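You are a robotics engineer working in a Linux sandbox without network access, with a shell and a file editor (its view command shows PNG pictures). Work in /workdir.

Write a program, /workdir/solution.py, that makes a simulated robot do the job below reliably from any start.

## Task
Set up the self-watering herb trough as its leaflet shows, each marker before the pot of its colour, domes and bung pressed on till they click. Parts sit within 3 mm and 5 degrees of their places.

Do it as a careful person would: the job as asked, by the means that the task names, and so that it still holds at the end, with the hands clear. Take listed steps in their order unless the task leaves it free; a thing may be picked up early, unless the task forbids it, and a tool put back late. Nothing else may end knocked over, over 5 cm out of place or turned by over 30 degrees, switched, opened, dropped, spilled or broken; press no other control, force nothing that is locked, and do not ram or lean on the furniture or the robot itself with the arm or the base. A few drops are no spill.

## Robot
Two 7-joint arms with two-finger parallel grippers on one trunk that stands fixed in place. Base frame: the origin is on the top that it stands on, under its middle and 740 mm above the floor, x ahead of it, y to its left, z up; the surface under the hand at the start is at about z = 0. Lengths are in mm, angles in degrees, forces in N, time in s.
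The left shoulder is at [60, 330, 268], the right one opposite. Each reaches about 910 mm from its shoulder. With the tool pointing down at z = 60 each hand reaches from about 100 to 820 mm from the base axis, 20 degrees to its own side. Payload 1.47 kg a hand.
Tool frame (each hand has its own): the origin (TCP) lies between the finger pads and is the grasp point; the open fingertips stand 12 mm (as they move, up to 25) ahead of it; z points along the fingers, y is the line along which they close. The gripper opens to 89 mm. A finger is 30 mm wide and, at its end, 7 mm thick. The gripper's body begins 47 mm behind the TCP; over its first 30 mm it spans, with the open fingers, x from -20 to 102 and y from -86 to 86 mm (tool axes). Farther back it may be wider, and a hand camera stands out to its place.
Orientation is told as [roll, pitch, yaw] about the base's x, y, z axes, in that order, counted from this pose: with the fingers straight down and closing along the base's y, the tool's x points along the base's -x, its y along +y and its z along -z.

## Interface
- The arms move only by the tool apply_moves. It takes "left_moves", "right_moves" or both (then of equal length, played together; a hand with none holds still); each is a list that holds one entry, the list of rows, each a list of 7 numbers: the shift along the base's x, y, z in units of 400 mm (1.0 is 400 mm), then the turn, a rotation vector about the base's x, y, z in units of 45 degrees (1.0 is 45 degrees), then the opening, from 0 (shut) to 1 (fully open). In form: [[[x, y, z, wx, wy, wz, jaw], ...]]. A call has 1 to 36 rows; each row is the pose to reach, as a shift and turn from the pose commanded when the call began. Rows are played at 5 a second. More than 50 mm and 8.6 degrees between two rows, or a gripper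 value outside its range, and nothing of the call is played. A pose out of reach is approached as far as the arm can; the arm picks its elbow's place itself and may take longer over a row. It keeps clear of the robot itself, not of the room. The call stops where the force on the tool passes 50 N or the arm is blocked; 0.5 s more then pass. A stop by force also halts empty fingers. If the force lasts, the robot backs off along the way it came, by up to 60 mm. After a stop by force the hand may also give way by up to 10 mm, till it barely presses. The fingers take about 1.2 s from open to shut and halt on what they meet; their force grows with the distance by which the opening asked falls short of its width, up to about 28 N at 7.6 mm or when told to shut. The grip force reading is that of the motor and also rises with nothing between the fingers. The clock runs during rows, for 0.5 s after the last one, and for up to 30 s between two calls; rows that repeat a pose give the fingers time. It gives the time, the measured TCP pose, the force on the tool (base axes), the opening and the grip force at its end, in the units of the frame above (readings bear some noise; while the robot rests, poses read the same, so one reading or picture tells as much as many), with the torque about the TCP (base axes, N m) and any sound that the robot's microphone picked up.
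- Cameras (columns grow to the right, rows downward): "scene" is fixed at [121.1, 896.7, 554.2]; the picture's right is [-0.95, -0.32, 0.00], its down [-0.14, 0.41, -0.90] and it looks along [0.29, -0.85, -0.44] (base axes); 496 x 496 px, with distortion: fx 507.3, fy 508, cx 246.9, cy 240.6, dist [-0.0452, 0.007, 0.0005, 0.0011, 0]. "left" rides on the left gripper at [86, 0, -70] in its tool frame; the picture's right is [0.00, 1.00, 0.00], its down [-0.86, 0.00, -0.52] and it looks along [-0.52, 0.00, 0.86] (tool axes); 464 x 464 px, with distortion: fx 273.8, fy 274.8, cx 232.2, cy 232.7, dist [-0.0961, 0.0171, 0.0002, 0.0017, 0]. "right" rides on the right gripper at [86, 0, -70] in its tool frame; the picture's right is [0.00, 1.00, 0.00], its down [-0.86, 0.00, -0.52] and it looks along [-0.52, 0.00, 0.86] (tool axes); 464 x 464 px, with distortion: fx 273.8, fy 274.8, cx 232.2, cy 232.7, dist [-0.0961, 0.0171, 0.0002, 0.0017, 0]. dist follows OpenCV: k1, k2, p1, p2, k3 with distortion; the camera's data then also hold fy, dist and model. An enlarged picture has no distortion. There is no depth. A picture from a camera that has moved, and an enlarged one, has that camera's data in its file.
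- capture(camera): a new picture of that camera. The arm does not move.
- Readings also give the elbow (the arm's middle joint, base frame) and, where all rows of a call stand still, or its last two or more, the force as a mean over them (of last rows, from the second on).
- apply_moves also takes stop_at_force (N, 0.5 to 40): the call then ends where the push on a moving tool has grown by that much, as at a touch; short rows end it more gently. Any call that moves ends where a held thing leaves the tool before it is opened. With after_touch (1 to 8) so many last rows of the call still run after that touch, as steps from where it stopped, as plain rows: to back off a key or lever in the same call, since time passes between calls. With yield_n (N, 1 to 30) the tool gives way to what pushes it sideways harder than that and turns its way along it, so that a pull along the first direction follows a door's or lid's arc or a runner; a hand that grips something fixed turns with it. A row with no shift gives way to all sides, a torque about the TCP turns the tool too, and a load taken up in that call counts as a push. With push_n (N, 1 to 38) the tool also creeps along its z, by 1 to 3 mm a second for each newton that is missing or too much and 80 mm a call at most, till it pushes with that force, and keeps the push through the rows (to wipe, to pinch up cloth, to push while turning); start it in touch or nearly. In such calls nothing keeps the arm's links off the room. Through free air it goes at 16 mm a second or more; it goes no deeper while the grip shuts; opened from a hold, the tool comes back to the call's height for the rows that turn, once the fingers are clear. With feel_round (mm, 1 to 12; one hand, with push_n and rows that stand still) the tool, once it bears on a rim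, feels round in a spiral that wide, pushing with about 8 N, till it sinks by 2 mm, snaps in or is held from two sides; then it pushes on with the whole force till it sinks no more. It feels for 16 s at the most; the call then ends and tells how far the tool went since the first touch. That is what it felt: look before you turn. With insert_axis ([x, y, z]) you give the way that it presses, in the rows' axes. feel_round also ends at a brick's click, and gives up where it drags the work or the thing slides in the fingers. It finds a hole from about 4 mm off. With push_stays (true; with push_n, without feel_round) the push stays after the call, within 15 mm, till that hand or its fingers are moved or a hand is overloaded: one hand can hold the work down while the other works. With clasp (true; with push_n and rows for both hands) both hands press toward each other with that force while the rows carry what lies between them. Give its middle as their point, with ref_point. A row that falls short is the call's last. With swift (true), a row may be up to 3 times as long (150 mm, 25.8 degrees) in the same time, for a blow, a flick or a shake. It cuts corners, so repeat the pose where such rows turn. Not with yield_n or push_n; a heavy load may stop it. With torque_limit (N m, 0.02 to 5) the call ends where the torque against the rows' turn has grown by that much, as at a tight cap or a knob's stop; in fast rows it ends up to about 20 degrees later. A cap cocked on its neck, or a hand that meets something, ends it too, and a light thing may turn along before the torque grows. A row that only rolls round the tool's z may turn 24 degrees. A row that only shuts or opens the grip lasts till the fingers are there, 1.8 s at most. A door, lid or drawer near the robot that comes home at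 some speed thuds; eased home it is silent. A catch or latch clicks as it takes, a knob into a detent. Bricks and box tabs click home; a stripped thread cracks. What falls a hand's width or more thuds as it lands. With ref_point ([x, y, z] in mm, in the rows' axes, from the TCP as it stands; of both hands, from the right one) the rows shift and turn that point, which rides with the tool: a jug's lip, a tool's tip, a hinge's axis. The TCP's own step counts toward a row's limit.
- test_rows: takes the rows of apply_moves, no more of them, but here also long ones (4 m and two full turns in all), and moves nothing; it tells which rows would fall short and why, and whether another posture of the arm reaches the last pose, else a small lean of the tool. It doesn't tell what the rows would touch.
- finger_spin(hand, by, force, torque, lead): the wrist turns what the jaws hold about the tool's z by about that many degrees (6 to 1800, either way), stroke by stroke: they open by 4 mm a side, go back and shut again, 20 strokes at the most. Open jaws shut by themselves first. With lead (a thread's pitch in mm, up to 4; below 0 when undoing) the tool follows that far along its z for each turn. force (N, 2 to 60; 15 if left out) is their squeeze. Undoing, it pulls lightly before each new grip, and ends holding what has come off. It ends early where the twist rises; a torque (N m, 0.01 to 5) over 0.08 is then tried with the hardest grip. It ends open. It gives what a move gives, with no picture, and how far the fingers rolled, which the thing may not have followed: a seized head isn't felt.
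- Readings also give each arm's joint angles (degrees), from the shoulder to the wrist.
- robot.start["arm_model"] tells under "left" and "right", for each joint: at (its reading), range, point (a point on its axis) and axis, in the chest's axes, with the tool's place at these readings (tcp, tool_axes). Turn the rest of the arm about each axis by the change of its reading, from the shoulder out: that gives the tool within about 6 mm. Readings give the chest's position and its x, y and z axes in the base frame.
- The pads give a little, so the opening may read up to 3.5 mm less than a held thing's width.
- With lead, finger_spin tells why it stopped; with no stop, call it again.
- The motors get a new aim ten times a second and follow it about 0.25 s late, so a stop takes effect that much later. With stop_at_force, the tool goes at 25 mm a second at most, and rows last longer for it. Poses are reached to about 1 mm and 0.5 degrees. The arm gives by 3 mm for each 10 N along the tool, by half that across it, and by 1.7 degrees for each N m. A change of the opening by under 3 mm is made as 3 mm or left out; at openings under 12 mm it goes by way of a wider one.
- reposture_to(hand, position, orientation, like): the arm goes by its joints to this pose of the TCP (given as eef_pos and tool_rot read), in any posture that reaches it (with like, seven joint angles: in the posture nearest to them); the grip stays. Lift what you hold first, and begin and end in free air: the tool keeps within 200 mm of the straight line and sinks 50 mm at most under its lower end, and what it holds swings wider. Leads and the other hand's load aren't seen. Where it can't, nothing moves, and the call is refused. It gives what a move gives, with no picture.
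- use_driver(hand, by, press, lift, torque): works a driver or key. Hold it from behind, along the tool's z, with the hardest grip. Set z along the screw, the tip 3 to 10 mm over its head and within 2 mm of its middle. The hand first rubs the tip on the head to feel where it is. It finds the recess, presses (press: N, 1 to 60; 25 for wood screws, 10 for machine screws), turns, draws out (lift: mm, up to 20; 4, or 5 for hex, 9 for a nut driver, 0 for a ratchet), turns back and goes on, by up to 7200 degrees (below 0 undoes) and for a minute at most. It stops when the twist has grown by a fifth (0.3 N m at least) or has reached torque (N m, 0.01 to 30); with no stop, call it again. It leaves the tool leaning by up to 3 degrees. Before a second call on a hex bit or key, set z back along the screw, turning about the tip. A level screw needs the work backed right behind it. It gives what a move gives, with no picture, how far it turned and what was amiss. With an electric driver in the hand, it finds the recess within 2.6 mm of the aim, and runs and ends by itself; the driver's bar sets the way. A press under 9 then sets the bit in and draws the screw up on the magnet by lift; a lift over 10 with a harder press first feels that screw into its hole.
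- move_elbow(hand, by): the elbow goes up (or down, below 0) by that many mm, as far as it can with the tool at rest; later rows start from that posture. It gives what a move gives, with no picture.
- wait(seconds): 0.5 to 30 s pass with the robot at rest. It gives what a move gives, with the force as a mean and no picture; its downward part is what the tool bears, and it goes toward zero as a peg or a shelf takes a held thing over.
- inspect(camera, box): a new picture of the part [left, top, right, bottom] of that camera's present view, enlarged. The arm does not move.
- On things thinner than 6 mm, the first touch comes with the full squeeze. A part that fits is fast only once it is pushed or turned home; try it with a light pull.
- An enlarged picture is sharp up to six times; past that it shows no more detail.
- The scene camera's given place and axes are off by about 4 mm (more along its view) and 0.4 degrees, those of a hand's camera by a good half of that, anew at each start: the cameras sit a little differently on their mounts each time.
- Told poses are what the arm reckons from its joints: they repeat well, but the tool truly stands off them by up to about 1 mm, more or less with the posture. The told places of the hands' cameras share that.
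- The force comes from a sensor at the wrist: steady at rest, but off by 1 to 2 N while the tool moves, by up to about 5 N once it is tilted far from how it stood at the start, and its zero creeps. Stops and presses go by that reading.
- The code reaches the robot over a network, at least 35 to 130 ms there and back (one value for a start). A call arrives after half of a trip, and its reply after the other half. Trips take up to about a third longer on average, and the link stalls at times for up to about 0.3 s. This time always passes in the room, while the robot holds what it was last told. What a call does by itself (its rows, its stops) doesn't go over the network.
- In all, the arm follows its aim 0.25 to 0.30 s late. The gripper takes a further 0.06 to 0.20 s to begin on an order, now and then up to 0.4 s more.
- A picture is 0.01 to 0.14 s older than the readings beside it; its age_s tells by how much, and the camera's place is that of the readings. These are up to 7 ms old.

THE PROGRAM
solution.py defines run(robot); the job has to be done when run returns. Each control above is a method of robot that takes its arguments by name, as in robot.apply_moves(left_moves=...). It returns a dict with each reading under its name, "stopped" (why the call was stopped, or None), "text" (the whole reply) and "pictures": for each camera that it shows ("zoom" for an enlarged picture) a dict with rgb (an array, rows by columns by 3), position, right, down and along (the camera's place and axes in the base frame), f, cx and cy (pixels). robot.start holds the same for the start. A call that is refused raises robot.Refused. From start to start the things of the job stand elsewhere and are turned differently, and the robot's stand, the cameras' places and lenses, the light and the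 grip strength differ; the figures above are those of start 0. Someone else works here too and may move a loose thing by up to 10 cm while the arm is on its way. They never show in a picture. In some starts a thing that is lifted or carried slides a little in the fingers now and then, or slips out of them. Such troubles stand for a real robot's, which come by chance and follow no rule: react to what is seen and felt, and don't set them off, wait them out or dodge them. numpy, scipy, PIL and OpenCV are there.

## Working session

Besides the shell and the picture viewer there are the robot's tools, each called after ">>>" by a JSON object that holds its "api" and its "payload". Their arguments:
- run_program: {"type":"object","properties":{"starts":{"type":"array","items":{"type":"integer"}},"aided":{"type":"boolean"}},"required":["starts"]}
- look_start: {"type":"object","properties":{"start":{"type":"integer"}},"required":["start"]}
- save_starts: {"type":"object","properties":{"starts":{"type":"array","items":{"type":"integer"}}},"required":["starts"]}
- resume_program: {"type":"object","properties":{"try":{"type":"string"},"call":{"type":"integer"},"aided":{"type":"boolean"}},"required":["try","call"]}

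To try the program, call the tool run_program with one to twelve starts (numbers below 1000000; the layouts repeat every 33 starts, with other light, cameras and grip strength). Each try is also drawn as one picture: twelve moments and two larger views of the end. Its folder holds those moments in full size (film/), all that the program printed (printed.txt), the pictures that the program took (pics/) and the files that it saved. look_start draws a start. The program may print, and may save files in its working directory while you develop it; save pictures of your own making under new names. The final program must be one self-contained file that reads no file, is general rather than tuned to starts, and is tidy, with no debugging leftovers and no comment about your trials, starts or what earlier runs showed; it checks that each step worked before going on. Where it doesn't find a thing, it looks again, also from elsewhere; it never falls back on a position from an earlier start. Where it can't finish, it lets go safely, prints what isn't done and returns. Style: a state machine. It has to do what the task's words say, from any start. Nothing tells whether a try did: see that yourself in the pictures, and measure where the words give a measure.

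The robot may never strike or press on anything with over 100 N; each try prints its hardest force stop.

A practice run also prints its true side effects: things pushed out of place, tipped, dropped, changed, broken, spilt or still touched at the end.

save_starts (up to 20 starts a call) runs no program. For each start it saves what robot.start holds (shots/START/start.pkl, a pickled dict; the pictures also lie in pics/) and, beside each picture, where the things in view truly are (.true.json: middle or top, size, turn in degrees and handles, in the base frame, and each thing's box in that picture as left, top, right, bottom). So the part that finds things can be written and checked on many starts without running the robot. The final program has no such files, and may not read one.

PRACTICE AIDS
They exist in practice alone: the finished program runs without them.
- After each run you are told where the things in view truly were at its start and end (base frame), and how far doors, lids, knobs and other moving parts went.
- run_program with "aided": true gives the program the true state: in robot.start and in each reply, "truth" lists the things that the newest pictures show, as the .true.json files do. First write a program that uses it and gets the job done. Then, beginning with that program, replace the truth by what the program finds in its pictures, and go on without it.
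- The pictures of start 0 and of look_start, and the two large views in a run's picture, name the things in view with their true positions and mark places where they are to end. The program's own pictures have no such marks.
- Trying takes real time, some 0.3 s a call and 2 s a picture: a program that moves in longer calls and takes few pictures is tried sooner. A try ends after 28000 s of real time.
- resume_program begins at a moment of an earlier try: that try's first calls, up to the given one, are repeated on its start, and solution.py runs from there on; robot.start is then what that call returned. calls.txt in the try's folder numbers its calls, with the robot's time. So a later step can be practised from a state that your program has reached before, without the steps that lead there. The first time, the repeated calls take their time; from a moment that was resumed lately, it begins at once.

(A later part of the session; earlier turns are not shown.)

```bash
cd /workdir; sed -n 381,720p src/80_job.py
```

```text
        self.arm.grip(0)
        views = []
        for T in poses:
            self.bring(self.arm, T)
            views.append(self.arm.look(point + box_points((-reach, -reach, 0), (reach, reach, 0), reach)))
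        known = [p for p in self.loose + self.seated() if p.kind is kind]
        found = [part for part in fits_near(views, self.screens(self.arm, lead), self.arm.wood, lead)
                 if all(norm(part.middle - p.middle) > 12 for p in known)]
        note("study", lead, views, found)
        return found[0] if found else None

    def track_down(self, leads):
        """Follows the leads till one gives the part; tells whether one did."""
        for lead in leads:
            part = self.study(lead)
            if part:
                self.loose.append(part)
                return True
            self.searched.append(lead)
        return False

    # states: finding and choosing

    def begin(self):
        for arm in sorted(self.arms, key=lambda arm: -arm.side * arm.tool[1, 3]):
            if not arm.reposture(arm.lookout(*PARK)):
                self.park(arm)
            arm.grip(JAW)
            if not arm.calibrate():
                self.travel(arm, arm.lookout(300, 60, 300))
                arm.calibrate()
                self.park(arm)
        return self.survey

    def survey(self):
        if self.giving:
            return self.withdraw
        self.surveys += 1
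        self.views = []
        for lookouts in LOOKOUTS:
            for arm in sorted(self.arms, key=lambda arm: arm is not self.arm):
                if arm is not self.arm or self.held is None:
                    arm.grip(0)
                for lookout in lookouts:
                    self.bring(arm, arm.lookout(*lookout))
                    self.views.append(arm.look().behind(self.screens(arm)))
                    note("survey", arm, self.views[-1])
                arm.wood = np.median([wood_in(view) for view in self.views[-len(lookouts):]], 0)
            if self.take_stock():
                break
        self.first_views = self.first_views or self.views
        if self.trough is None or self.surveys > SURVEYS:
            return self.finish
        if self.held is not None:
            return self.check_grip
        return self.hunt if self.missing(self.todo()[0]) else self.choose

    def hunt(self):
        self.track_down(itertools.islice(self.leads_to(self.todo()[0]), 4))
        return self.choose

    def choose(self):
        if not self.todo():
            return self.review
        self.step = self.todo()[0]
        self.step.tries += 1
        if self.step.tries > TRIES:
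            return self.finish
        for plan in self.plans(self.step)[:12]:
            if self.feasible(plan):
                self.plan, self.arm, self.part = plan, plan.arm, plan.part
                return self.locate
        for part in [p for p in self.loose if alike(p, self.step)] if not self.giving else []:
            self.mislay(part)
        return self.survey

    def locate(self):
        arm, part, plan = self.arm, self.part, self.plan
        if part.kind is DECK and not part.fallen and not self.sight_trough():
            return self.survey
        arm.jaw = JAW if part.kind is DECK else plan.spread
        T = plan.short_by(170 if part.kind is DECK else 65)
        if plan.edge_on:
            T = min((moved(T, T[:3, 1] * side) for side in (-60, 60)),
                    key=lambda T: arm.strain(T) + self.room(arm).crowding(apply(T, hand_points(20)), 20, 1))
        if not self.bring(arm, T):
            self.step.failed += (plan.way,)
            return self.choose
        if self.sight(part):
            return self.take
        self.mislay(part)
        return self.survey

    # states: moving a part

    def take(self):
        arm, part, plan, kind = self.arm, self.part, self.plan, self.part.kind
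        arm.jaw = plan.spread
        if tilt_of(part.pose) < (10 if plan.edge_on else 2.5):
            pivot = ROCKER if plan.edge_on else kind.hold
            part.pose = standing(*apply(part.pose, pivot), yaw_of(part.pose)) @ inv(pose(pivot))
        T = plan.short_by(0)
        if (arm.move(plan.short_by(kind.size[1] + 18 if plan.hands_over else kind.size[3] - kind.hold[2] + 6))
                or self.gone(arm.look(around(kind, part.pose, 4)), part)):
            return self.back_off
        if arm.move(T, stop_at_force=5 if plan.hands_over else 8):
            if norm((arm.tool - T)[:3, 3]) > 5 or not plan.hands_over:
                return self.back_off
            arm.move(arm.asked @ pose(-0.7 * UP))
        arm.grip(plan.width - 9)
        if not self.holding():
            return self.back_off
        self.held = inv(arm.tool) @ part.pose
        self.held[1, 3] -= (self.held @ plan.grasp)[1, 3]
        self.gripped, self.aims, self.clicks = self.held, 0, self.link.clicks
        self.loose.remove(part)
        if self.step.home is None or not (part.fallen or overlap(part, self.trough)):
            self.step.home = standing(*part.pose[:2, 3], IN_HOLDER * (kind in IN_BLOCKS), yaw_of(part.pose))
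        if self.giving:
            self.giving.arm.grip(self.giving.width + 24)
            self.end_giving()
        return self.lift

    def lift(self):
        T, way = self.arm.asked, UP if self.plan.hands_over else self.part.pose[:3, 2]
        if self.arm.move(moved(T, 25 * way), 8, settle=0) or self.arm.move(moved(T, 25 * way + 45 * UP)):
            return self.check_grip
        if self.plan.hands_over:
            return self.offer
        return self.carry if self.sight_held(self.look_at_held()) else self.check_grip

    def offer(self):
        """Stands a part that lay upright in the air, for the other hand to take."""
        T, ready = handing_poses(self.plan)
        if not self.bring(self.arm, ready) or self.arm.move(T, 25) or not self.holding():
            return self.check_grip
        kind = self.part.kind
        self.offered = Part(kind, righted(kind, self.arm.tool @ self.held), self.part.herb, fallen=True)
        self.giving, self.held = self.plan, None
        self.loose.append(self.offered)
        return self.receive

    def receive(self):
        """Measures the part that is held out, with the cameras of both hands."""
        part, giver = self.offered, self.giving.arm
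        self.arm, kind = self.other(giver), part.kind
        self.arm.grip(0)
        views = []
        for turn in (60, -60):
            top = apply(part.pose, 2 * kind.middle)
            self.bring(self.arm, viewpoint(top, facing_of(giver.tool) + turn * self.arm.side, 160))
            views.append(self.arm.look(around(kind, part.pose, 20)).behind([giver.fingers()]))
        views.append(giver.look(around(kind, part.pose, 20)))
        T = fit_freely(views, kind, part.pose)
        note("offered", kind, views, T, part.pose, match(views, kind.shape, T), 0)
        if match(views, kind.shape, T) < 0.3 or not giver.holds(self.giving.width):
            return self.withdraw
        part.pose = T
        return self.choose

    def carry(self):
        kind, target = self.part.kind, self.target()
        tallest = max([RIM] + [p.pose[2, 3] + p.kind.size[3] for p in self.seated()])
        rise = max(kind.travel + 55, tallest + 10 - target[2, 3])
        arrived = self.bring(self.arm, raised(target @ inv(self.held), rise))
        return self.aim if arrived and self.holding() else self.check_grip

    def aim(self):
        seat, lower = self.plan.seat, self.beneath(self.step)
        view = self.look_at_seat(seat, around(self.part.kind, self.target(), 0)[::2])
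        if self.deck is None:
            if self.gone(view, self.trough):
                return self.put_back
        elif not (self.sight_seat(view, seat, 6) or self.sight_seat(self.arm.look(), seat, 20)):
            return self.survey
        if lower and self.gone(view, lower.part):
            return self.put_back
        if not self.sight_held(self.look_at_held()):
            return self.check_grip
        if self.arm.move(raised(self.target() @ inv(self.held), self.part.kind.travel + 8)):
            return self.check_grip
        return self.insert

    def insert(self):
        kind = self.part.kind
        view = self.look_at_seat(self.plan.seat, around(kind, self.arm.tool @ self.held, 4))
        if not self.sight_held(view):
            return self.check_grip
        if kind in IN_BLOCKS:
            self.sight_seat(view, self.plan.seat, 1)
        if self.lower(self.target(), kind.travel, kind.travel - 3.5 if self.plan.edge_on else kind.proud):
            return self.release
        return self.put_back if kind is DECK and self.holding() else self.check_grip

    def release(self):
        self.let_go()
        if self.part.kind is DECK:
            self.sight_trough()
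        return self.verify

    def verify(self):
        sits = self.examine(self.part, self.plan.seat)
        if sits is None:
            sits = self.seek(self.part, self.plan.seat)
        if sits is None:
            return self.survey
        if not sits:
            self.loose.append(self.part)
            return self.choose
        return self.press if self.part.kind.clicks and self.link.clicks == self.clicks else self.done

    def press(self):
        part = self.part
        self.arm, T = plan_press(self.rooms(part), apply(part.pose, (0, 0, part.kind.size[3])), self.arm)
        arm = self.arm
        self.loose.append(part)
        arm.grip(0)
        self.bring(arm, raised(T, 15))
        self.loose.remove(part)
        arm.move(raised(T, -5), 3, stop_at_force=4)
        for force in (15, 24, 32, 38, 38):
            if self.link.clicks == self.clicks:
                arm.play([arm.asked] * 6, push_n=force)
        arm.asked = arm.tool
        arm.move(raised(arm.asked, 75), 25)
        self.step.tries += 1
        if self.link.clicks > self.clicks:
            return self.done
        return self.verify if self.step.tries < TRIES else self.finish

    def done(self):
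        self.step.part = self.part
        if self.part.kind is DECK:
            self.place_deck(self.part.pose)
        return self.choose

    # states: when something goes amiss

    def check_grip(self):
        self.arm.play([self.arm.asked])
        self.aims += 1
        if not self.holding():
            return self.recover
        if self.aims >= AIMS:
            return self.put_back
        return self.offer if self.plan.hands_over else self.carry

    def back_off(self):
        """The hand didn't get hold of the part."""
        arm, part = self.arm, self.part
        arm.grip(self.plan.spread)
        arm.move(self.plan.short_by(70), 20)
        if part.fallen:
            self.step.failed += (self.plan.way,)
            self.loose.remove(part)
        return self.choose if part.fallen and not self.giving and self.track_down([part]) else self.survey

    def recover(self):
        """The part has left the hand."""
        lead = Part(self.part.kind, self.arm.tool @ self.held, self.part.herb)
        self.held, self.searched = None, []
        self.arm.grip(self.plan.spread)
        self.arm.move(raised(self.arm.asked, 70))
        return self.choose if self.track_down([lead]) else self.survey

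    def withdraw(self):
        """Breaks a hand-over off; the giver has the part again."""
        self.park(self.other(self.giving.arm))
        self.loose = [p for p in self.loose if p is not self.offered]
        self.plan, self.arm, self.part = self.giving, self.giving.arm, self.giving.part
        self.held = inv(self.plan.grasp)
        self.end_giving()
        return self.check_grip

    def set_down(self):
        """Returns the held part to the table; one that lay is laid down again."""
        if not self.plan.hands_over:
            self.part.pose = plan_rest(self.arm, self.room(self.arm), self.part.kind, self.held, self.step.home)
            self.part.fallen = False
        self.bring(self.arm, raised(self.part.pose @ inv(self.held), 70))
        for _ in range(3):
            if not self.holding() or self.lower(self.part.pose, 18, 10):
                break
        else:
            self.arm.move(raised(self.arm.asked, -40), 4, stop_at_force=8)
        self.let_go()
        self.loose.append(self.part)

    def put_back(self):
        self.set_down()
        self.step.failed += (self.plan.way,)
        lower = self.beneath(self.step)
        return self.survey if lower and self.reopen(lower) else self.choose

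    def reopen(self, step):
        """Takes a finished step up again, and those beneath it, if its part no longer sits well."""
        part, sits = step.part, self.visit(step)
        step.part = None
        if sits is None:
            sits = self.seek(part, step.seat)
        if sits:
            step.part = part
            return False
        if sits is not None:
            self.loose.append(part)
        if self.beneath(step):
            self.reopen(self.beneath(step))
        return True

    # states: the end

    def review(self):
        self.reviews += 1
        shown = [step for step in self.steps if step.kind in (FLOAT, BUNG, MARKER, DOME)]
        amiss = [step for step in sorted(shown, key=lambda s: s.seat[0, 3]) if self.reopen(step)]
        if not amiss or self.reviews >= REVIEWS:
            return self.finish
        return self.choose

    def finish(self):
        if self.giving:
            self.withdraw()
        if self.held is not None:
            self.set_down()
        for arm in sorted(self.arms, key=lambda arm: arm is not self.arm):
            self.park(arm)
        left = [str(step) for step in self.todo()]
        print("Not done: " + ", ".join(left) if left else "The herb trough is set up.")
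        return None


def run(robot):
    job = Job(robot)
    state = job.begin
    while state:
        try:
            state = state()
        except robot.Refused as refusal:
            print(f"The robot refused a call: {refusal}")
            state = None if state == job.finish else job.finish
```

```bash
cd /workdir; cat dev/hooks.py dev/build.sh dev/slip.py dev/lg.sh dev/rs.sh dev/resume.py; cat dev/dv.py dev/fall.py; du -sh runs; ls runs | tail -40; df -h . /tmp; free -m
```

```text
# ======== dev hooks
import pickle, time, traceback
np.set_printoptions(precision=1,suppress=True,linewidth=220)
LOG=[]; MOVES=[]; OV=[]; TRUTH=[None]; JOB=[None]; TXT=[]; SUM=[]
def say(*a): TXT.append(' '.join(map(str,a)))
def _draw(v,items):
    im=np.ascontiguousarray(v.rgb[:,:,::-1]).copy()
    for sh,T,c in items:
        for u in v.trace(sh,T)[1]: cv2.circle(im,tuple(int(x) for x in u*8),5,c,-1,cv2.LINE_AA,3)
    return im
def _d(a,b): return f"{a[:3,3]-b[:3,3]} {turn_between(b,a)}"
KINDS_=[TROUGH,DECK,WICK,FLOAT,BUNG,POT,MARKER,DOME,LEAFLET]
NAMES={'stoneware trough':TROUGH,'trough deck':DECK,'wick stick':WICK,'level float':FLOAT,'filler bung':BUNG,'seedling dome':DOME,'herb trough leaflet':LEAFLET}
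def _kind(n): return NAMES.get(n) or (POT if n.endswith('seedling pot') else MARKER if n.endswith('marker') else None)
def _true(kind,T):
    kind=next(k for k in KINDS_ if k.name==kind.name)
    c=apply(T,(0,0,kind.size[3]/2)); tt=[t for t in TRUTH[0] or [] if _kind(t['name']) is kind]
    if not tt: return None,''
    t=min(tt,key=lambda t:norm(c-t['centre'])); return t,f" TRUE err {c-t['centre']} tilt {tilt_of(T):.1f}/{t['tilt']}"
SEEN=set(); LEAN={}
def note(tag,*a):
    if tag in('sight','held','slid','offered'):
        kind,views,T,guess,score,share=a; v=views[0]; t,e=_true(kind,T); j=JOB[0]
        if tag!='slid':
            im=_draw(v,[(kind.shape,T,(255,0,255))]); cv2.putText(im,f"{len(OV)} {tag} {kind.name} {score:.2f} {share:.2f}",(3,14),0,.5,(0,255,255),1)
            cv2.imwrite(f'ov_{len(OV):03d}.jpg',im); OV.append(0)
            LOG.append(dict(tag=tag,kind=kind.name,n=len(OV)-1,T=T,guess=guess,truth=t,tool=j.arm.tool,width=j.plan.width,views=[(v.picture,v.camera,[(next((k.name for k in KINDS_ if k.shape is s),None) or s.boxes,t) for s,t in v.screens])]))
        say(f"   {tag} {kind.name} #{len(OV)-1} at {T[:3,3]} d {_d(T,guess)} sc {score:.2f} sh {share:.2f}{e}")
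        if tag=='held' and norm(apply(T,kind.hold)-apply(guess,kind.hold))>2.5: SUM.append(f"slide{norm(apply(T,kind.hold)-apply(guess,kind.hold)):.0f}/{norm(turn_between(T,guess)):.0f}")
    elif tag=='survey': LOG.append(dict(tag=tag,hand=a[0].name,pic=a[1].picture,camera=a[1].camera,tool=a[0].tool,truth=TRUTH[0]))
    elif tag=='candidate': pass
    elif tag=='fit':
        if a[2]>0.35: say(f"     fit {a[0].name} {apply(a[1],a[0].middle)} tilt {tilt_of(a[1]):.0f} e {a[2]:.2f} hue {a[3]:.2f} low {a[4]:.1f}")
    elif tag=='study':
        lead,views,found=a; im=np.hstack([cv2.resize(_draw(v,[(p.kind.shape,p.pose,(255,0,255)) for p in found[:1]]),(464,464)) for v in views])
        cv2.imwrite(f'ov_{len(OV):03d}.jpg',im); OV.append(0)
        LOG.append(dict(tag=tag,kind=lead.kind.name,herb=lead.herb,n=len(OV)-1,lead=lead.pose,found=[p.pose for p in found],truth=TRUTH[0],wood=JOB[0].arm.wood,views=[(v.picture,v.camera,[(s.boxes,t) for s,t in v.screens]) for v in views]))
        say(f"   study {lead.kind.name} #{len(OV)-1} near {lead.middle} ->",*[f"{p.middle} {_true(p.kind,p.pose)[1]} tilt {tilt_of(p.pose):.0f}" for p in found[:1]]); SUM.append('study'+('+' if found else '-'))
    elif tag=='there':
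        say(f"   there {a[0].name} {a[1]:.2f}")
        if a[1]<0.42: SUM.append(f"there-{a[0].name}{a[1]:.2f}")
    elif tag=='off':
        off,tilt,kind,T=a; t,e=_true(kind,T); say(f"   off {kind.name} {off} tilt {tilt:.1f}{e}")
        if kind is MARKER and (tilt>2 or (t and t['tilt']>2)): SUM.append(f"lean{tilt:.0f}/{t and t['tilt']}")
    elif tag=='stock': say('   stock',a[1],*[f"{p.herb}{p.kind.name}({p.pose[0,3]:.0f},{p.pose[1,3]:.0f},{yaw_of(p.pose):.0f})" for p in a[0]]); a[1] or SUM.append('incomplete')
    else: say('  ',tag,*[_d(x,np.eye(4)) if getattr(x,'shape',0)==(4,4) else x for x in a])
_play=Arm.play
def play(self,poses,settle=2,**o):
    poses=list(poses); s=self.tool; r=_play(self,poses,settle,**o); l=self.link.last
    MOVES.append((self.name,s,poses[-1],self.tool,o,r,self.read('ft_force'),self.read('moment'),self.read('joint angles')))
    extra=[x for x in l['text'].split('\n') if not x.startswith(('left_','right_','chest','clock','head pan','truth')) and 'joints allow' not in x and x.strip()]
    if 'feel_round' in o: SUM.append('feel')
    if r and not o and not (r=='fell short' and len(MOVES)>1 and 'push_n' in MOVES[-2][4]): SUM.append('['+r[:60]+']')
    if VERBOSE or r or extra or o: say(f"     {self.name[0]} {l['clock']} n{len(poses)} {o or ''} err {_d(self.tool,poses[-1])} F {self.read('ft_force')} op {self.read('opening')} {self.read('gripper_force')}",*[x[:230] for x in extra])
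    return r
Arm.play=play
class Spy:
    def __init__(self,r): self.r=r
    def __getattr__(self,k):
        f=getattr(self.r,k)
        if k not in('capture','inspect','test_rows'): return f
        def g(**a):
            x=f(**a)
            if k=='test_rows': say('   test',x['text'][:300])
            else:
                TRUTH[0]=x.get('truth')
                for t in TRUTH[0] or []:
                    if t['name'].endswith('marker') and 66<t['centre'][2]<73 and LEAN.get(t['name'])!=t['tilt']: LEAN[t['name']]=t['tilt']; say('   MARKER',t['name'],t['centre'],t['tilt'],x.get('clock'))
                    key=(t['name'],*np.round(np.array(t['centre'])/20))
                    if t.get('tilt',0)>35 and key not in SEEN: SEEN.add(key); say('   LYING',t['name'],t['centre'],t['tilt']); t['centre'][2]<140 and SUM.append(f"LYING({t['name'][-6:]},{[int(x) for x in t['centre']]},{t['tilt']})")
            return x
        return g
NORMAL={'begin':'survey','survey':'choose','choose':'locate review','locate':'take','take':'lift','lift':'carry','carry':'aim','aim':'insert','insert':'release','release':'verify','verify':'done press','press':'done','done':'choose','review':'finish','finish':'None','offer':'receive','receive':'choose','hunt':'choose'}
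def run(robot):
    job=JOB[0]=Job(Spy(robot)); state=job.begin; t0=time.time()
    try:
        while state:
            name=state.__name__; state=state(); nxt=state.__name__ if state else 'None'
            if nxt=='locate':
                G=job.plan.grasp; say(f"== {job.step} t={job.link.last['clock']} {job.arm.name} cost {job.plan.cost:.2f} w {job.plan.width} lean {job.plan.lean} polar {job.arm.polar(job.part.pose@G).round()} {'RAISE' if job.plan.hands_over else job.arm.polar(job.target()@G).round()} q {job.arm.read('joint angles').round()}")
                SUM.append('|'+(job.step.herb[:1]+job.step.kind.name[:2])+(f"(c{job.plan.cost:.0f})" if job.plan.cost>4 else ''))
            elif nxt not in NORMAL.get(name,''): say(f'  >>> {name} -> {nxt} t={job.link.last["clock"]}'); SUM.append(f'{name}>{nxt}')
    except Exception: say(traceback.format_exc()); print(traceback.format_exc()[-900:])
    pickle.dump(LOG,open('log.pkl','wb')); pickle.dump(MOVES,open('moves.pkl','wb')); open('log.txt','w').write('\n'.join(TXT)+'\n')
    print(' '.join(SUM),'leans',list(LEAN.values()),'real',round(time.time()-t0))
#!/bin/bash
# usage: build.sh AIDED VERBOSE [extra.py]
cd /workdir; cat src/[0-9]*.py > solution.py
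echo -e "\nAIDED=$1; VERBOSE=$2; TAILPAD=0" >> solution.py; cat dev/hooks.py $3 >> solution.py; python -m py_compile solution.py

# dev only: lets go of parts on the way, to exercise the recovery. CHANCE: kind name -> probability
rng=np.random.default_rng(); DROPPED=set(); TRIES=7
_carry,_finish=Job.carry,Job.finish
def carry(self):
    arm,kind=self.arm,self.part.kind
    if id(self.step) in DROPPED: return _carry(self)
    DROPPED.add(id(self.step))
    if rng.random()>CHANCE.get(kind.name,0): return _carry(self)
    T=raised(self.target()@inv(self.held),kind.travel+55); self.make_way(arm,T)
    way=best_route(arm,self.room(arm),T,np.vstack([hand_points(arm.jaw),apply(self.held,part_points(kind))]))
    f=rng.uniform(*FRAC); k=min(int(len(way)*f),len(way)-1)
    tip=moved(way[k],turn=np.r_[rng.normal(0,1,2),0]*(5 if kind is not DECK else 2))
    arm.play(way[:k+1]+between(way[k],tip,30),settle=0)
    SUM.append(f'DROP{f:.1f}'); say('   DROP at',(arm.tool@self.held)[:3,3]); jaw=arm.jaw
    arm.jaw=min(JAW,self.plan.width+25); arm.play([moved(T_,turn=turn_between(way[k],tip)) for T_ in way[k+1:k+2]] or [arm.asked]); arm.grip(jaw)
    return self.check_grip
def finish(self):
    if self.todo() and self.step is not None and not self.step.part and self.step.kind is not DECK:
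        if self.giving: self.withdraw()
        if self.held is not None: self.set_down()
        SUM.append('FAILED'); say('   FAILED',self.step); self.steps.remove(self.step)
        for p in [p for p in self.loose if alike(p,self.step) and (p.fallen or overlap(p,self.trough))]: self.loose.remove(p); self.fixtures+=prisms_of(p)
        self.step=self.steps[0]; self.surveys=0
        return self.choose
    return _finish(self)
Job.carry,Job.finish=carry,finish
#!/bin/bash
# usage: lg.sh run [grep-regex] [width] - compact log
sed -E 's/ +/ /g; s/\[ /[/g; s/stopped in row [0-9]+ \([a-z]+ hand\): the force on the tool changed by as much as was asked.*/touch/' /workdir/runs/$1/log.txt | grep -v '^ slid\|^ fit \|^ test every' | grep -E "${2:-.}" | cut -c1-${3:-200}
#!/bin/bash
# usage: rs.sh DONE STOP [extra code]
cd /workdir; (echo "SURVEYS=5; DONE=$1; STOP=$2"; cat dev/resume.py; echo "$3") > /tmp/x3.py; dev/build.sh 1 0 /tmp/x3.py

_init=Job.__init__
def init(self,robot):
    r=robot.r; st=dict(r.start); base=pickle.load(open('/workdir/shots/0/start.pkl','rb'))
    st={**base,**st,**r.wait(seconds=0.5)}; st['pictures']={n:r.capture(camera=n)['pictures'][n] for n in('left','right')}
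    robot.start=st
    _init(self,robot)
    for s in self.steps[:DONE]: s.part=Part(s.kind,standing(0,0,-500),s.herb)
    if 'STOP' in globals(): self.steps=self.steps[:STOP]
Job.__init__=init
"""dev helpers on top of the sources"""
import sys,pickle,glob,json
sys.path.insert(0,'/workdir/dev')
for f in sorted(glob.glob('/workdir/src/[0-9]*.py')): exec(compile(open(f).read(),f,'exec'))
from mont import mont
from scipy.optimize import least_squares
np.set_printoptions(precision=2,suppress=True,linewidth=200)
_a=np.radians(31.12); NOM=pose((85.6,0,-69.8),np.array([[0,1,0],[-np.cos(_a),0,-np.sin(_a)],[-np.sin(_a),0,np.cos(_a)]]).T)
def told(p):
    u,s,vt=np.linalg.svd(np.array([p['right'],p['down'],p['along']]).T); return pose(p['position'],u@vt)
def draw(v,items,s=2,crop=None):
    im=cv2.resize(np.ascontiguousarray(v.rgb[:,:,::-1]),None,fx=s,fy=s,interpolation=cv2.INTER_CUBIC)
    for sh,T in items:
        for u in v.trace(sh,T)[1]: cv2.circle(im,tuple(int(x) for x in ((u+.5)*s-.5)*8),7,(255,0,255),-1,cv2.LINE_AA,3)
    return im
def fitdims(make,par,obs,reaches=(1.5,1,.7,.5,.4),free=None,loose=(9,9,9,5,5,5),pdof=range(6)):
    """obs: list of [views,T]; jointly fits dims and the poses"""
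    free=free or list(par); par=dict(par); pdof=list(pdof)
    for reach in reaches:
        sh=make(par); A=[];B=[]
        for oi,(views,T) in enumerate(obs):
            for v in views:
                eye=apply(inv(T),v.eye); e0=sh.outline(eye)
                pts,uv,n=v.trace(sh,T)
                if len(pts)<10: continue
                loc=apply(inv(T),pts); sc=np.median(v.scale(pts))
                off,ok=nearest_edges(v,uv,n,max(1.2,reach*sc))
                pull=np.stack([((v.project(pts+.1*a)-uv)*n).sum(1)*10 for a in np.eye(3)],1)
                J=np.zeros((len(pts),len(free)+6*len(obs)))
                from scipy.spatial import cKDTree
                for k,name in enumerate(free):
                    p2=dict(par);p2[name]+=.002; e2=make(p2).outline(eye)[:,:3]
                    d,i=cKDTree(e2).query(loc); D=(e2[i]-loc)/.002; D[d>.01]=0
                    J[:,k]=((D@T[:3,:3].T)*pull).sum(1)
                J[:,len(free)+6*oi:len(free)+6*oi+6]=np.c_[pull,np.cross(pts-T[:3,3],pull)*np.pi/180]*np.isin(np.arange(6),pdof)
                A.append(J[ok]/sc);B.append(off[ok]/sc)
        A=np.vstack(A);B=np.concatenate(B);x=np.zeros(A.shape[1])
        for _ in range(8):
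            w=1/(1+((B-A@x)/(.25*reach))**2); x=np.linalg.solve((A.T*w)@A+.05*np.eye(len(x)),(A.T*w)@B)
        for k,name in enumerate(free): par[name]+=x[k]
        for oi,o in enumerate(obs): d=x[len(free)+6*oi:][:6]; o[1]=moved(o[1],d[:3],d[3:])
    print({k:round(float(v),2) for k,v in par.items()},'med',np.median(np.abs(B-A@x)).round(3))
    return par
KN={k.name:k for k in (TROUGH,DECK,WICK,FLOAT,BUNG,POT,MARKER,DOME)}
def views_of(l): return [View(p,c,[(KN[s].shape if isinstance(s,str) else Blocky([np.zeros((0,6))],[(a-.3,b+.3) for a,b in s]),t) for s,t in sc]) for p,c,sc in l['views']]
def load(run): return pickle.load(open(glob.glob(f'/workdir/runs/{run}*/log.pkl')[0],'rb'))
import sys,time; sys.path.insert(0,'/workdir/dev')
import dv
from data import *
dv.note=lambda *a:None
def load_drop(r):
    D=pickle.load(open(f'/workdir/runs/{r}/drop.pkl','rb'))
    D['views']=[View(l['pic'],l['camera'],[(fing(0),l['tool'])]) for l in D['survey']]
    D['firstviews']=[View(l['pic'],l['camera'],[(fing(0),l['tool'])]) for l in D['first']]
    D['close']=[(t,[View(p,c,[(fing(0),T)]) for p,c,T,_ in V],V[1][3]) for t,V in D['close']]
    return D
FEET=np.array([(60,330),(60,-330),(0,0)])
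def tone_of(n): return next((h for h in HERBS if h in n),None) or kind_of(n).name
def like(tones,tone):
    m,s=np.array(TONES[tone],np.float32); off=(((tones-m)/s)**2).sum(-1); return 1/(1+off**3)
6.3G	runs
022_start108
022_start114
022_start116
022_start117
022_start118
022_start119
022_start120
022_start121
022_start122
022_start123
022_start124
022_start125
023_start116
024_start116
025_start117
025_start126
025_start127
025_start128
025_start129
025_start130
026_start4
027_start0
027_start1
027_start3
028_start10
028_start17
028_start34
028_start35
028_start4
028_start8
029_start116
030_start128
031_start128
032_start128
033_start0
033_start1
033_start10
033_start3
033_start32
033_start8
Filesystem      Size  Used Avail Use% Mounted on
/dev/vda        252G  7.8G   74G  10% /
/dev/vda        252G  7.8G   74G  10% /
               total        used        free      shared  buff/cache   available
Mem:            3984         342        3479          13         398        3642
Swap:              0           0           0
```

```bash
cd /workdir; dev/lg.sh 033_start32 '==|>>>|DROP|study|stock|FAILED|LYING|stopped|short' 230 | head -170
```

```text
 stock True trough(339,-170,-92) deck(480,-175,-90) leaflet(652,-153,-90) basilpot(354,138,0) mintpot(331,305,-0) thymepot(514,115,0) dome(566,-562,-0) dome(171,-421,-0) dome(198,-202,0) float(113,-60,-0) bung(366,-363,-0) basilma
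== deck t=60.5 left cost 1.54 w 54 lean 0 polar [648. -48. -117.] [560. -58. -108.] q [-43. -14. -1. 103. -0. 90. 0.]
 DROP at [392.6 -176.4 92.9]
 >>> carry -> check_grip t=88.2
 >>> check_grip -> recover t=89.4
 study deck #3 near [352.1 -172.2 114.2] -> [388.3 -174. 63. ] TRUE err [0.3 0. -0. ] tilt 0.1/0 tilt 0
 >>> recover -> choose t=118.4
== deck t=118.4 right cost 1.13 w 54 lean 0 polar [387. 28. -13.] [346. 32. -19.] q [18. -30. 12. 135. 6. 74. -97.]
 r 171.1 n1 {'push_n': 10, 'feel_round': 3, 'insert_axis': [0, 0, -1]} err [1.8 -4. -5.3] [4.1 0.7 -2.9] F [1.1 0.8 -1.8] op 52.6 28.3 the right tool went since the first touch: [2.4, -4.3, -4.7] stopped in row 3 (right hand): it 
== wick t=177.7 right cost 0.50 w 14 lean 0 polar [325. 79. -4.] [394. 41. 1.] q [-1. -30. 24. 135. 12. 73. 4.]
 DROP at [321.7 -59.3 98.7]
 >>> carry -> check_grip t=198.9
 >>> check_grip -> recover t=200.2
 LYING wick stick [490.0, -41.0, 7.0] 90
 study wick #12 near [357. -76.8 136.5] -> [390.9 -63.8 46.8] TRUE err [-99.1 -22.8 39.8] tilt 89.4/90 tilt 89
 >>> recover -> choose t=218.7
== wick t=241.2 left cost 0.60 w 14 lean 0 polar [260. -70. -5.] [501. -53. 50.] q [-47. -14. 2. 103. 0. 90. -1.]
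== wick t=279.2 right cost 0.51 w 14 lean 0 polar [375. 78. -3.] [345. 31. -4.] q [-43. -14. -1. 103. -0. 91. 0.]
 DROP at [161. 20.4 79.5]
 >>> carry -> check_grip t=298.6
 >>> check_grip -> recover t=299.8
 LYING wick stick [223.0, 65.0, 7.0] 90
 study wick #23 near [200.1 5. 115.8] ->
 >>> recover -> survey t=330.8
 stock True trough(340,-174,-93) leaflet(652,-152,-90) basilpot(353,138,-0) mintpot(332,304,0) thymepot(514,115,0) dome(565,-563,-0) dome(198,-202,0) dome(170,-422,0) float(112,-60,-0) bung(366,-363,-0) basilmarker(285,-622,87) mi
== wick t=379.5 right cost 0.60 w 14 lean 0 polar [512. 32. -2.] [346. 31. -4.] q [-26. -34. 0. 119. 0. 95. -1.]
 >>> locate -> survey t=393.1
 stock True trough(340,-173,-93) leaflet(652,-152,-90) basilpot(353,139,-0) mintpot(332,304,0) thymepot(513,115,0) dome(565,-563,-0) dome(171,-421,0) dome(198,-202,0) float(112,-60,-0) bung(366,-363,-0) basilmarker(285,-622,88) mi
== wick t=444.8 right cost 0.61 w 14 lean 0 polar [531. 36. -6.] [346. 31. -4.] q [-42. -14. -2. 103. -0. 91. 0.]
 >>> locate -> survey t=451.4
 stock False trough(340,-174,-93) leaflet(652,-152,-90) basilpot(353,138,0) mintpot(332,304,0) thymepot(514,115,0) dome(565,-562,-0) dome(171,-421,0) dome(199,-202,0) float(112,-60,-0) bung(366,-363,-0) basilmarker(285,-622,87) mi
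 stock False trough(341,-174,-93) leaflet(652,-152,-90) basilpot(353,138,0) mintpot(332,304,-0) thymepot(514,115,-0) dome(565,-562,-0) dome(198,-203,0) dome(170,-421,0) float(113,-60,-0) bung(366,-363,-0) basilmarker(285,-623,87) 
 >>> survey -> hunt t=539.5
 study wick #28 near [488. -15.2 38.5] -> [490.7 -40.8 7.1] TRUE err [0.7 0.2 0.1] tilt 89.9/90 tilt 90
 >>> choose -> survey t=606.3
 stock False trough(340,-173,-93) leaflet(652,-152,-90) basilpot(353,138,0) mintpot(331,304,0) thymepot(514,115,0) dome(566,-563,-0) dome(171,-421,-0) dome(198,-202,0) float(112,-60,-0) bung(366,-363,0) basilmarker(285,-623,87) mi
 stock False trough(340,-173,-93) leaflet(652,-152,-90) basilpot(353,138,0) mintpot(331,304,-0) thymepot(513,114,0) dome(566,-562,-0) dome(198,-202,0) dome(170,-421,-0) float(112,-60,-0) bung(365,-363,0) basilmarker(285,-623,87) m
 >>> survey -> hunt t=715.2
 study wick #29 near [490.7 -40.8 7.1] -> [490.7 -41.1 7. ] TRUE err [0.7 -0.1 0. ] tilt 89.9/90 tilt 90
 >>> choose -> survey t=753.0
 stock False trough(341,-174,-93) leaflet(652,-152,-90) basilpot(353,138,-0) mintpot(331,304,0) thymepot(513,115,0) dome(565,-563,-0) dome(199,-202,0) dome(171,-421,-0) float(112,-60,-0) bung(366,-363,-0) basilmarker(285,-622,88) 
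 stock False trough(341,-174,-93) leaflet(652,-151,-90) basilpot(353,138,-0) mintpot(331,304,0) thymepot(513,114,0) dome(565,-562,-0) dome(198,-203,0) dome(170,-422,-0) float(112,-60,-0) bung(365,-363,-0) basilmarker(285,-623,88) 
 >>> survey -> hunt t=867.9
 study wick #30 near [490.7 -41.1 7. ] -> [490.7 -41. 7. ] TRUE err [0.7 -0. -0. ] tilt 90.0/90 tilt 90
 >>> choose -> survey t=906.3
 stock False trough(340,-174,-93) leaflet(652,-152,-90) basilpot(353,138,-0) mintpot(332,304,0) thymepot(513,115,0) dome(565,-563,-0) dome(198,-202,0) dome(171,-421,-0) float(112,-60,-0) bung(365,-363,-0) basilmarker(285,-623,87) 
 stock False trough(340,-174,-93) leaflet(652,-151,-90) basilpot(353,138,-0) mintpot(331,304,0) thymepot(513,114,-0) dome(565,-563,-0) dome(198,-203,0) dome(170,-421,-0) float(112,-60,-0) bung(365,-363,-0) basilmarker(285,-622,87)
 >>> survey -> hunt t=1019.4
 study wick #31 near [490.7 -41. 7. ] -> [490.6 -41. 7. ] TRUE err [0.6 -0. 0. ] tilt 89.9/90 tilt 90
 >>> choose -> survey t=1057.0
 stock False trough(340,-173,-93) leaflet(652,-152,-90) basilpot(353,138,-0) mintpot(332,304,0) thymepot(513,115,-0) dome(565,-563,-0) dome(199,-202,0) dome(171,-421,0) float(112,-60,-0) bung(365,-363,-0) basilmarker(284,-622,87) 
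 stock False trough(340,-174,-93) leaflet(652,-151,-90) basilpot(353,138,-0) mintpot(331,304,0) thymepot(513,115,-0) dome(565,-563,-0) dome(199,-202,0) dome(170,-421,-0) float(112,-60,-0) bung(365,-363,0) basilmarker(285,-623,87) 
 >>> survey -> hunt t=1170.2
 study wick #32 near [490.6 -41. 7. ] -> [490.6 -40.9 7. ] TRUE err [0.6 0.1 -0. ] tilt 90.0/90 tilt 90
 >>> choose -> finish t=1207.3
 FAILED wick
 >>> finish -> choose t=1207.3
 >>> choose -> survey t=1207.3
 stock False trough(340,-173,-93) leaflet(652,-151,-90) basilpot(353,138,-0) mintpot(332,304,0) thymepot(513,115,0) dome(566,-563,-0) dome(199,-202,0) dome(171,-421,0) float(112,-60,-0) bung(365,-363,-0) basilmarker(285,-623,87) m
 stock False trough(340,-174,-93) leaflet(652,-151,-90) basilpot(353,138,0) mintpot(331,304,0) thymepot(513,115,-0) dome(566,-562,-0) dome(198,-202,-0) dome(170,-421,-0) float(112,-60,-0) bung(365,-363,0) basilmarker(285,-623,87) 
 >>> survey -> hunt t=1318.4
 study wick #33 near [490.6 -41. 7. ] -> [490.6 -41.1 7. ] TRUE err [0.6 -0.1 0. ] tilt 90.0/90 tilt 90
 >>> choose -> survey t=1356.1
 stock False trough(340,-173,-93) leaflet(652,-152,-90) basilpot(353,138,-0) mintpot(332,304,0) thymepot(514,115,0) dome(565,-563,-0) dome(199,-202,0) dome(171,-421,-0) float(113,-59,-0) bung(365,-363,0) basilmarker(285,-623,87) m
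 stock False trough(341,-174,-93) leaflet(652,-146,-90) basilpot(353,138,-0) mintpot(331,304,0) thymepot(514,114,0) dome(565,-563,-0) dome(199,-202,0) dome(170,-421,-0) float(112,-60,-0) bung(366,-363,-0) basilmarker(285,-623,87) 
 >>> survey -> hunt t=1470.6
 study wick #34 near [490.6 -41.1 7. ] -> [490.5 -41. 7. ] TRUE err [0.5 0. 0. ] tilt 89.9/90 tilt 90
 >>> choose -> survey t=1510.2
 stock False trough(340,-173,-93) leaflet(652,-152,-90) basilpot(354,138,0) mintpot(332,304,0) thymepot(513,115,0) dome(565,-563,-0) dome(199,-202,0) dome(171,-421,-0) float(112,-60,-0) bung(365,-363,-0) basilmarker(284,-623,87) m
 stock False trough(341,-174,-93) leaflet(652,-151,-90) basilpot(353,138,-0) mintpot(331,304,0) thymepot(514,114,0) dome(565,-563,-0) dome(199,-202,0) dome(170,-421,0) float(113,-60,-0) bung(366,-363,-0) basilmarker(284,-623,87) m
 >>> survey -> hunt t=1623.8
 study wick #35 near [490.5 -41. 7. ] -> [490.6 -41. 7. ] TRUE err [0.6 -0. 0. ] tilt 90.0/90 tilt 90
 >>> choose -> survey t=1661.4
 stock False trough(341,-174,-93) leaflet(652,-152,-90) basilpot(353,138,-0) mintpot(332,304,0) thymepot(514,115,0) dome(565,-562,-0) dome(171,-421,-0) dome(199,-202,0) float(112,-60,-0) bung(366,-363,-0) basilmarker(285,-622,87) 
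 stock False trough(340,-174,-93) leaflet(652,-151,-90) basilpot(353,138,0) mintpot(332,304,-0) thymepot(514,114,-0) dome(565,-562,-0) dome(198,-203,0) dome(171,-421,-0) float(112,-60,-0) bung(365,-363,-0) basilmarker(285,-623,87)
 >>> survey -> hunt t=1774.5
 study wick #36 near [490.6 -41. 7. ] -> [490.7 -40.9 7. ] TRUE err [0.7 0.1 -0. ] tilt 90.0/90 tilt 90
 >>> choose -> survey t=1812.3
 stock False trough(340,-173,-93) leaflet(652,-152,-90) basilpot(353,138,-0) mintpot(332,304,0) thymepot(514,115,0) dome(565,-563,-0) dome(170,-421,-0) dome(198,-202,-0) float(112,-60,-0) bung(365,-363,-0) basilmarker(284,-623,87)
 stock False trough(340,-173,-93) leaflet(652,-146,-90) basilpot(353,138,-0) mintpot(332,304,-0) thymepot(514,115,0) dome(565,-562,-0) dome(198,-202,0) dome(170,-421,-0) float(113,-60,-0) bung(365,-363,-0) basilmarker(285,-623,87)
 >>> survey -> hunt t=1924.7
 study wick #37 near [490.7 -40.9 7. ] -> [490.6 -41. 7. ] TRUE err [0.6 -0. 0. ] tilt 89.9/90 tilt 90
 >>> choose -> survey t=1961.9
 stock False trough(341,-173,-93) leaflet(652,-152,-90) basilpot(353,138,-0) mintpot(331,304,0) thymepot(513,115,0) dome(565,-563,-0) dome(171,-421,-0) dome(199,-202,0) float(112,-60,-0) bung(366,-363,-0) basilmarker(284,-622,87) 
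 stock False trough(340,-174,-93) leaflet(652,-152,-90) basilpot(353,138,0) mintpot(331,304,0) thymepot(513,114,0) dome(565,-563,-0) dome(198,-203,0) dome(170,-421,0) float(112,-60,-0) bung(365,-363,-0) basilmarker(284,-623,87) mi
 >>> survey -> hunt t=2075.5
 study wick #38 near [490.6 -41. 7. ] -> [490.6 -41. 7. ] TRUE err [0.6 -0. 0. ] tilt 89.9/90 tilt 90
 >>> choose -> survey t=2113.5
 stock False trough(340,-174,-93) leaflet(652,-152,-90) basilpot(353,138,-0) mintpot(331,304,0) thymepot(513,115,-0) dome(565,-563,-0) dome(198,-202,0) dome(171,-421,-0) float(112,-60,-0) bung(365,-363,-0) basilmarker(285,-623,87)
 stock False trough(340,-174,-93) leaflet(652,-152,-90) basilpot(353,138,-0) mintpot(332,304,-0) thymepot(514,114,-0) dome(565,-563,-0) dome(198,-202,0) dome(170,-422,0) float(112,-60,-0) bung(365,-363,-0) basilmarker(285,-623,87)
 >>> survey -> hunt t=2228.6
 study wick #39 near [490.6 -41. 7. ] -> [490.7 -40.9 7.1] TRUE err [0.7 0.1 0.1] tilt 89.8/90 tilt 90
 >>> choose -> finish t=2266.8
 FAILED wick
 >>> finish -> choose t=2266.8
== float t=2290.1 right cost 0.39 w 12 lean 0 polar [275. 79. -4.] [303. 7. 5.] q [-44. -14. -1. 103. -0. 91. 0.]
== bung t=2323.9 right cost 1.87 w 32 lean 0 polar [307. -6. -84.] [256. 9. -12.] q [-16. -31. 23. 155. 14. 55. -16.]
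 DROP at [350.2 -327.6 139.5]
 >>> carry -> check_grip t=2348.6
 >>> check_grip -> recover t=2350.0
 study bung #50 near [345.9 -323.5 150.2] ->
 >>> recover -> survey t=2368.6
 stock True trough(341,-173,-93) leaflet(652,-152,-90) basilpot(353,138,-0) mintpot(332,304,0) thymepot(514,115,0) dome(566,-562,-0) dome(171,-421,-0) dome(198,-202,0) bung(288,-359,-0) basilmarker(285,-622,87) mintmarker(292,-463
== bung t=2427.2 right cost 1.91 w 32 lean 0 polar [229. -7. -83.] [257. 9. -13.] q [-43. -14. -1. 103. -0. 90. 0.]
== basil pot t=2481.3 left cost 0.57 w 60 lean 0 polar [350. -33. 3.] [502. -53. 5.] q [-43. -14. -2. 103. -0. 90. 0.]
== mint pot t=2521.9 left cost 0.56 w 60 lean 0 polar [273. -5. 5.] [565. -58. -5.] q [-45. -14. -0. 103. 0. 90. -0.]
 DROP at [330.8 305.5 139.9]
 >>> carry -> check_grip t=2543.4
 >>> check_grip -> recover t=2544.9
 LYING wick stick [179.0, 18.0, 7.0] 90
 LYING mint seedling pot [269.0, 62.0, 29.0] 79
 study pot #67 near [331. 304.6 213.3] ->
 >>> recover -> survey t=2567.0
 stock True trough(340,-173,-93) leaflet(652,-146,-90) mintpot(273,46,0) thymepot(514,115,0) dome(565,-563,-0) dome(198,-202,0) dome(170,-421,-0) basilmarker(285,-622,87) mintmarker(292,-463,88) thymemarker(288,-543,87)
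== mint pot t=2619.6 right cost 0.53 w 60 lean 0 polar [432. 60. -0.] [346. 31. 26.] q [-27. -34. 1. 120. 0. 95. -1.]
 >>> locate -> survey t=2632.7
 stock False trough(340,-173,-93) leaflet(652,-152,-90) thymepot(514,115,0) dome(565,-563,-0) dome(171,-421,0) dome(198,-203,0) basilmarker(285,-622,87) mintmarker(291,-463,86) thymemarker(288,-542,87)
 stock False trough(341,-173,-93) leaflet(652,-151,-90) thymepot(514,115,0) dome(566,-563,-0) dome(198,-202,0) dome(170,-421,-0) basilmarker(285,-622,87) mintmarker(292,-463,87) thymemarker(288,-542,87)
 >>> survey -> hunt t=2732.9
 study pot #70 near [273.3 45.6 38. ] -> [269.1 63. 29.2] TRUE err [0.1 1. 0.2] tilt 78.9/79 tilt 79
== mint pot t=2780.8 left cost 0.16 w 49.5 lean 80 polar [355. -56. -54.] RAISE q [-42. -14. -3. 103. -1. 91. 1.]
 >>> lift -> offer t=2803.8
== mint pot t=2831.3 right cost 1.58 w 60 lean -12 polar [402. 54. -15.] [342. 31. 26.] q [9. -12. 34. 84. 7. 106. -61.]
== thyme pot t=2877.1 right cost 0.66 w 60 lean 0 polar [635. 44. -14.] [310. 19. 38.] q [6. -31. 23. 157. 26. 43. -48.]
== basil marker t=2910.9 right cost 1.63 w 2.8 lean 0 polar [369. -52. -40.] [359. 46. 41.] q [-4. -30. 22. 153. 14. 55. -49.]
== mint marker t=2958.7 right cost 1.68 w 2.8 lean 0 polar [267. -30. -63.] [304. 37. 50.] q [-42. -14. -3. 103. -0. 91. 1.]
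== thyme marker t=2996.2 right cost 1.75 w 2.8 lean 0 polar [312. -43. -50.] [261. 24. 63.] q [22. -30. 14. 154. 9. 56. -58.]
== dome t=3040.9 right cost 0.64 w 16 lean 0 polar [556. -25. -5.] [396. 41. 2.] q [23. -40. 1. 160. 1. 60. -64.]
 DROP at [522.1 -246.7 174.2]
 >>> carry -> check_grip t=3068.2
 >>> check_grip -> recover t=3069.7
 study dome #104 near [503.7 -213.1 205.9] -> [512. -191.9 31.5] TRUE err [0. 0.1 -0.5] tilt 0.1/0 tilt 0
 >>> recover -> choose t=3090.1
== dome t=3090.1 right cost 0.60 w 16 lean 0 polar [473. 17. 40.] [396. 41. 2.] q [4. 5. 9. 127. -1. 48. -96.]
== dome t=3158.9 right cost 0.62 w 16 lean 10 polar [193. 43. 2.] [351. 31. -4.] q [19. -16. 20. 130. 6. 65. -10.]
 DROP at [233.9 -189. 209.2]
 >>> carry -> check_grip t=3182.1
 >>> check_grip -> recover t=3183.6
 LYING seedling dome [1906.0, -1181.0, -709.0] 90
 study dome #114 near [273. -172.1 240.3] ->
 >>> recover -> survey t=3204.6
 stock False trough(341,-173,-93) leaflet(652,-152,-90) dome(171,-421,0)
 stock False trough(341,-173,-93) leaflet(652,-151,-90) dome(170,-422,0)
 >>> survey -> hunt t=3332.1
 l 3350.8 n16 err [-12. -24.6 8.8] [0. -0.5 1.5] F [-0.7 0.2 -1.7] op 0.0 0.0 stops so far: 1, the hardest at 75 N stopped in row 16 (left hand): the force on the tool passed its limit at 75 N (the readings are from after the stop
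 l 3352.6 n3 err [2.9 -21.5 7.1] [2.3 -3.5 -0. ] F [-0.6 0.3 -1.4] op 0.0 0.0 stops so far: 2, the hardest at 75 N stopped in row 4 (left hand): the force on the tool passed its limit at 54 N (the readings are from after the stop)
 l 3361.0 n16 err [-6.3 -22.6 4.5] [0.9 3.9 -70.9] F [0.6 -0.5 -0.7] op 0.0 0.0 stops so far: 3, the hardest at 75 N stopped in row 8 (left hand): the force on the tool passed its limit at 73 N (the readings are from after the sto
 l 3363.5 n12 err [-0.6 -43.2 7.9] [-0. 4.7 -59.5] F [0.4 -0.8 -1.2] op 0.0 0.0 stops so far: 4, the hardest at 75 N stopped in row 5 (left hand): the force on the tool passed its limit at 72 N (the readings are from after the sto
 study dome #115 near [744. 446. 31.5] ->
 l 3386.0 n16 err [345.1 -204.3 -230.6] [4.4 8.4 -12.4] F [-10.8 -12.3 -1. ] op 0.0 0.0 stops so far: 5, the hardest at 75 N stopped in row 5 (left hand): the force on the tool passed its limit at 66 N (the readings are from after
 r 3405.4 n4 err [3.1 -1. 36. ] [0.2 -0.8 0.4] F [1.1 0.1 2.7] op 0.0 0.1 stops so far: 7, the hardest at 78 N stopped in row 5 (right hand): the force on the tool passed its limit at 78 N (the readings are from after the stop); t
 study dome #116 near [687. -367. 31.5] ->
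 study dome #117 near [174. 23. 31.5] ->
 study dome #118 near [-45. -787. 31.5] ->
== dome t=3506.7 right cost 1.31 w 16 lean 10 polar [148. -40. -5.] [351. 31. -4.] q [-83. 7. -23. 125. 4. 48. -100.]
 >>> choose -> survey t=3569.2
 stock False trough(341,-173,-93) leaflet(659,-153,-88)
 stock False trough(341,-173,-93) leaflet(659,-153,-88)
 >>> survey -> hunt t=3665.3
 study dome #126 near [744. -502. 31.5] ->
 l 3743.5 n20 err [0.1 0.2 6.4] [-0.2 -0. 0.1] F [-0.3 -0.3 -1.6] op 0.0 0.1 left hand out of reach, approached as far as the arm can: row 20 (row 20: the arm would meet the robot's body; short by 7.0 mm and 0.0 degrees) stops so 
 study dome #127 near [-45. 395. 31.5] ->
 study dome #128 near [-45. -670. 31.5] ->
 study dome #129 near [-45. -247. 31.5] ->
 >>> choose -> survey t=3839.5
 stock False trough(341,-173,-93) leaflet(658,-153,-88)
 stock False trough(341,-173,-93) leaflet(658,-153,-88)
 >>> survey -> hunt t=3960.9
 l 3978.3 n13 err [0.4 0. 88.5] [0.3 0.2 -0. ] F [-0.2 -0.5 -1.7] op 0.0 0.1 left hand out of reach, approached as far as the arm can: row 11 (row 11: the arm would meet the robot's body; short by 19.0 mm and 0.0 degrees) stops so
 l 3980.3 n7 err [0.3 -0.2 87.8] [-0.4 -0.1 -0. ] F [-0.3 -0.4 -1.6] op 0.0 0.1 left hand out of reach, approached as far as the arm can: row 5 (row 5: the arm would meet the robot's body; short by 18.0 mm and 0.0 degrees) stops s
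```

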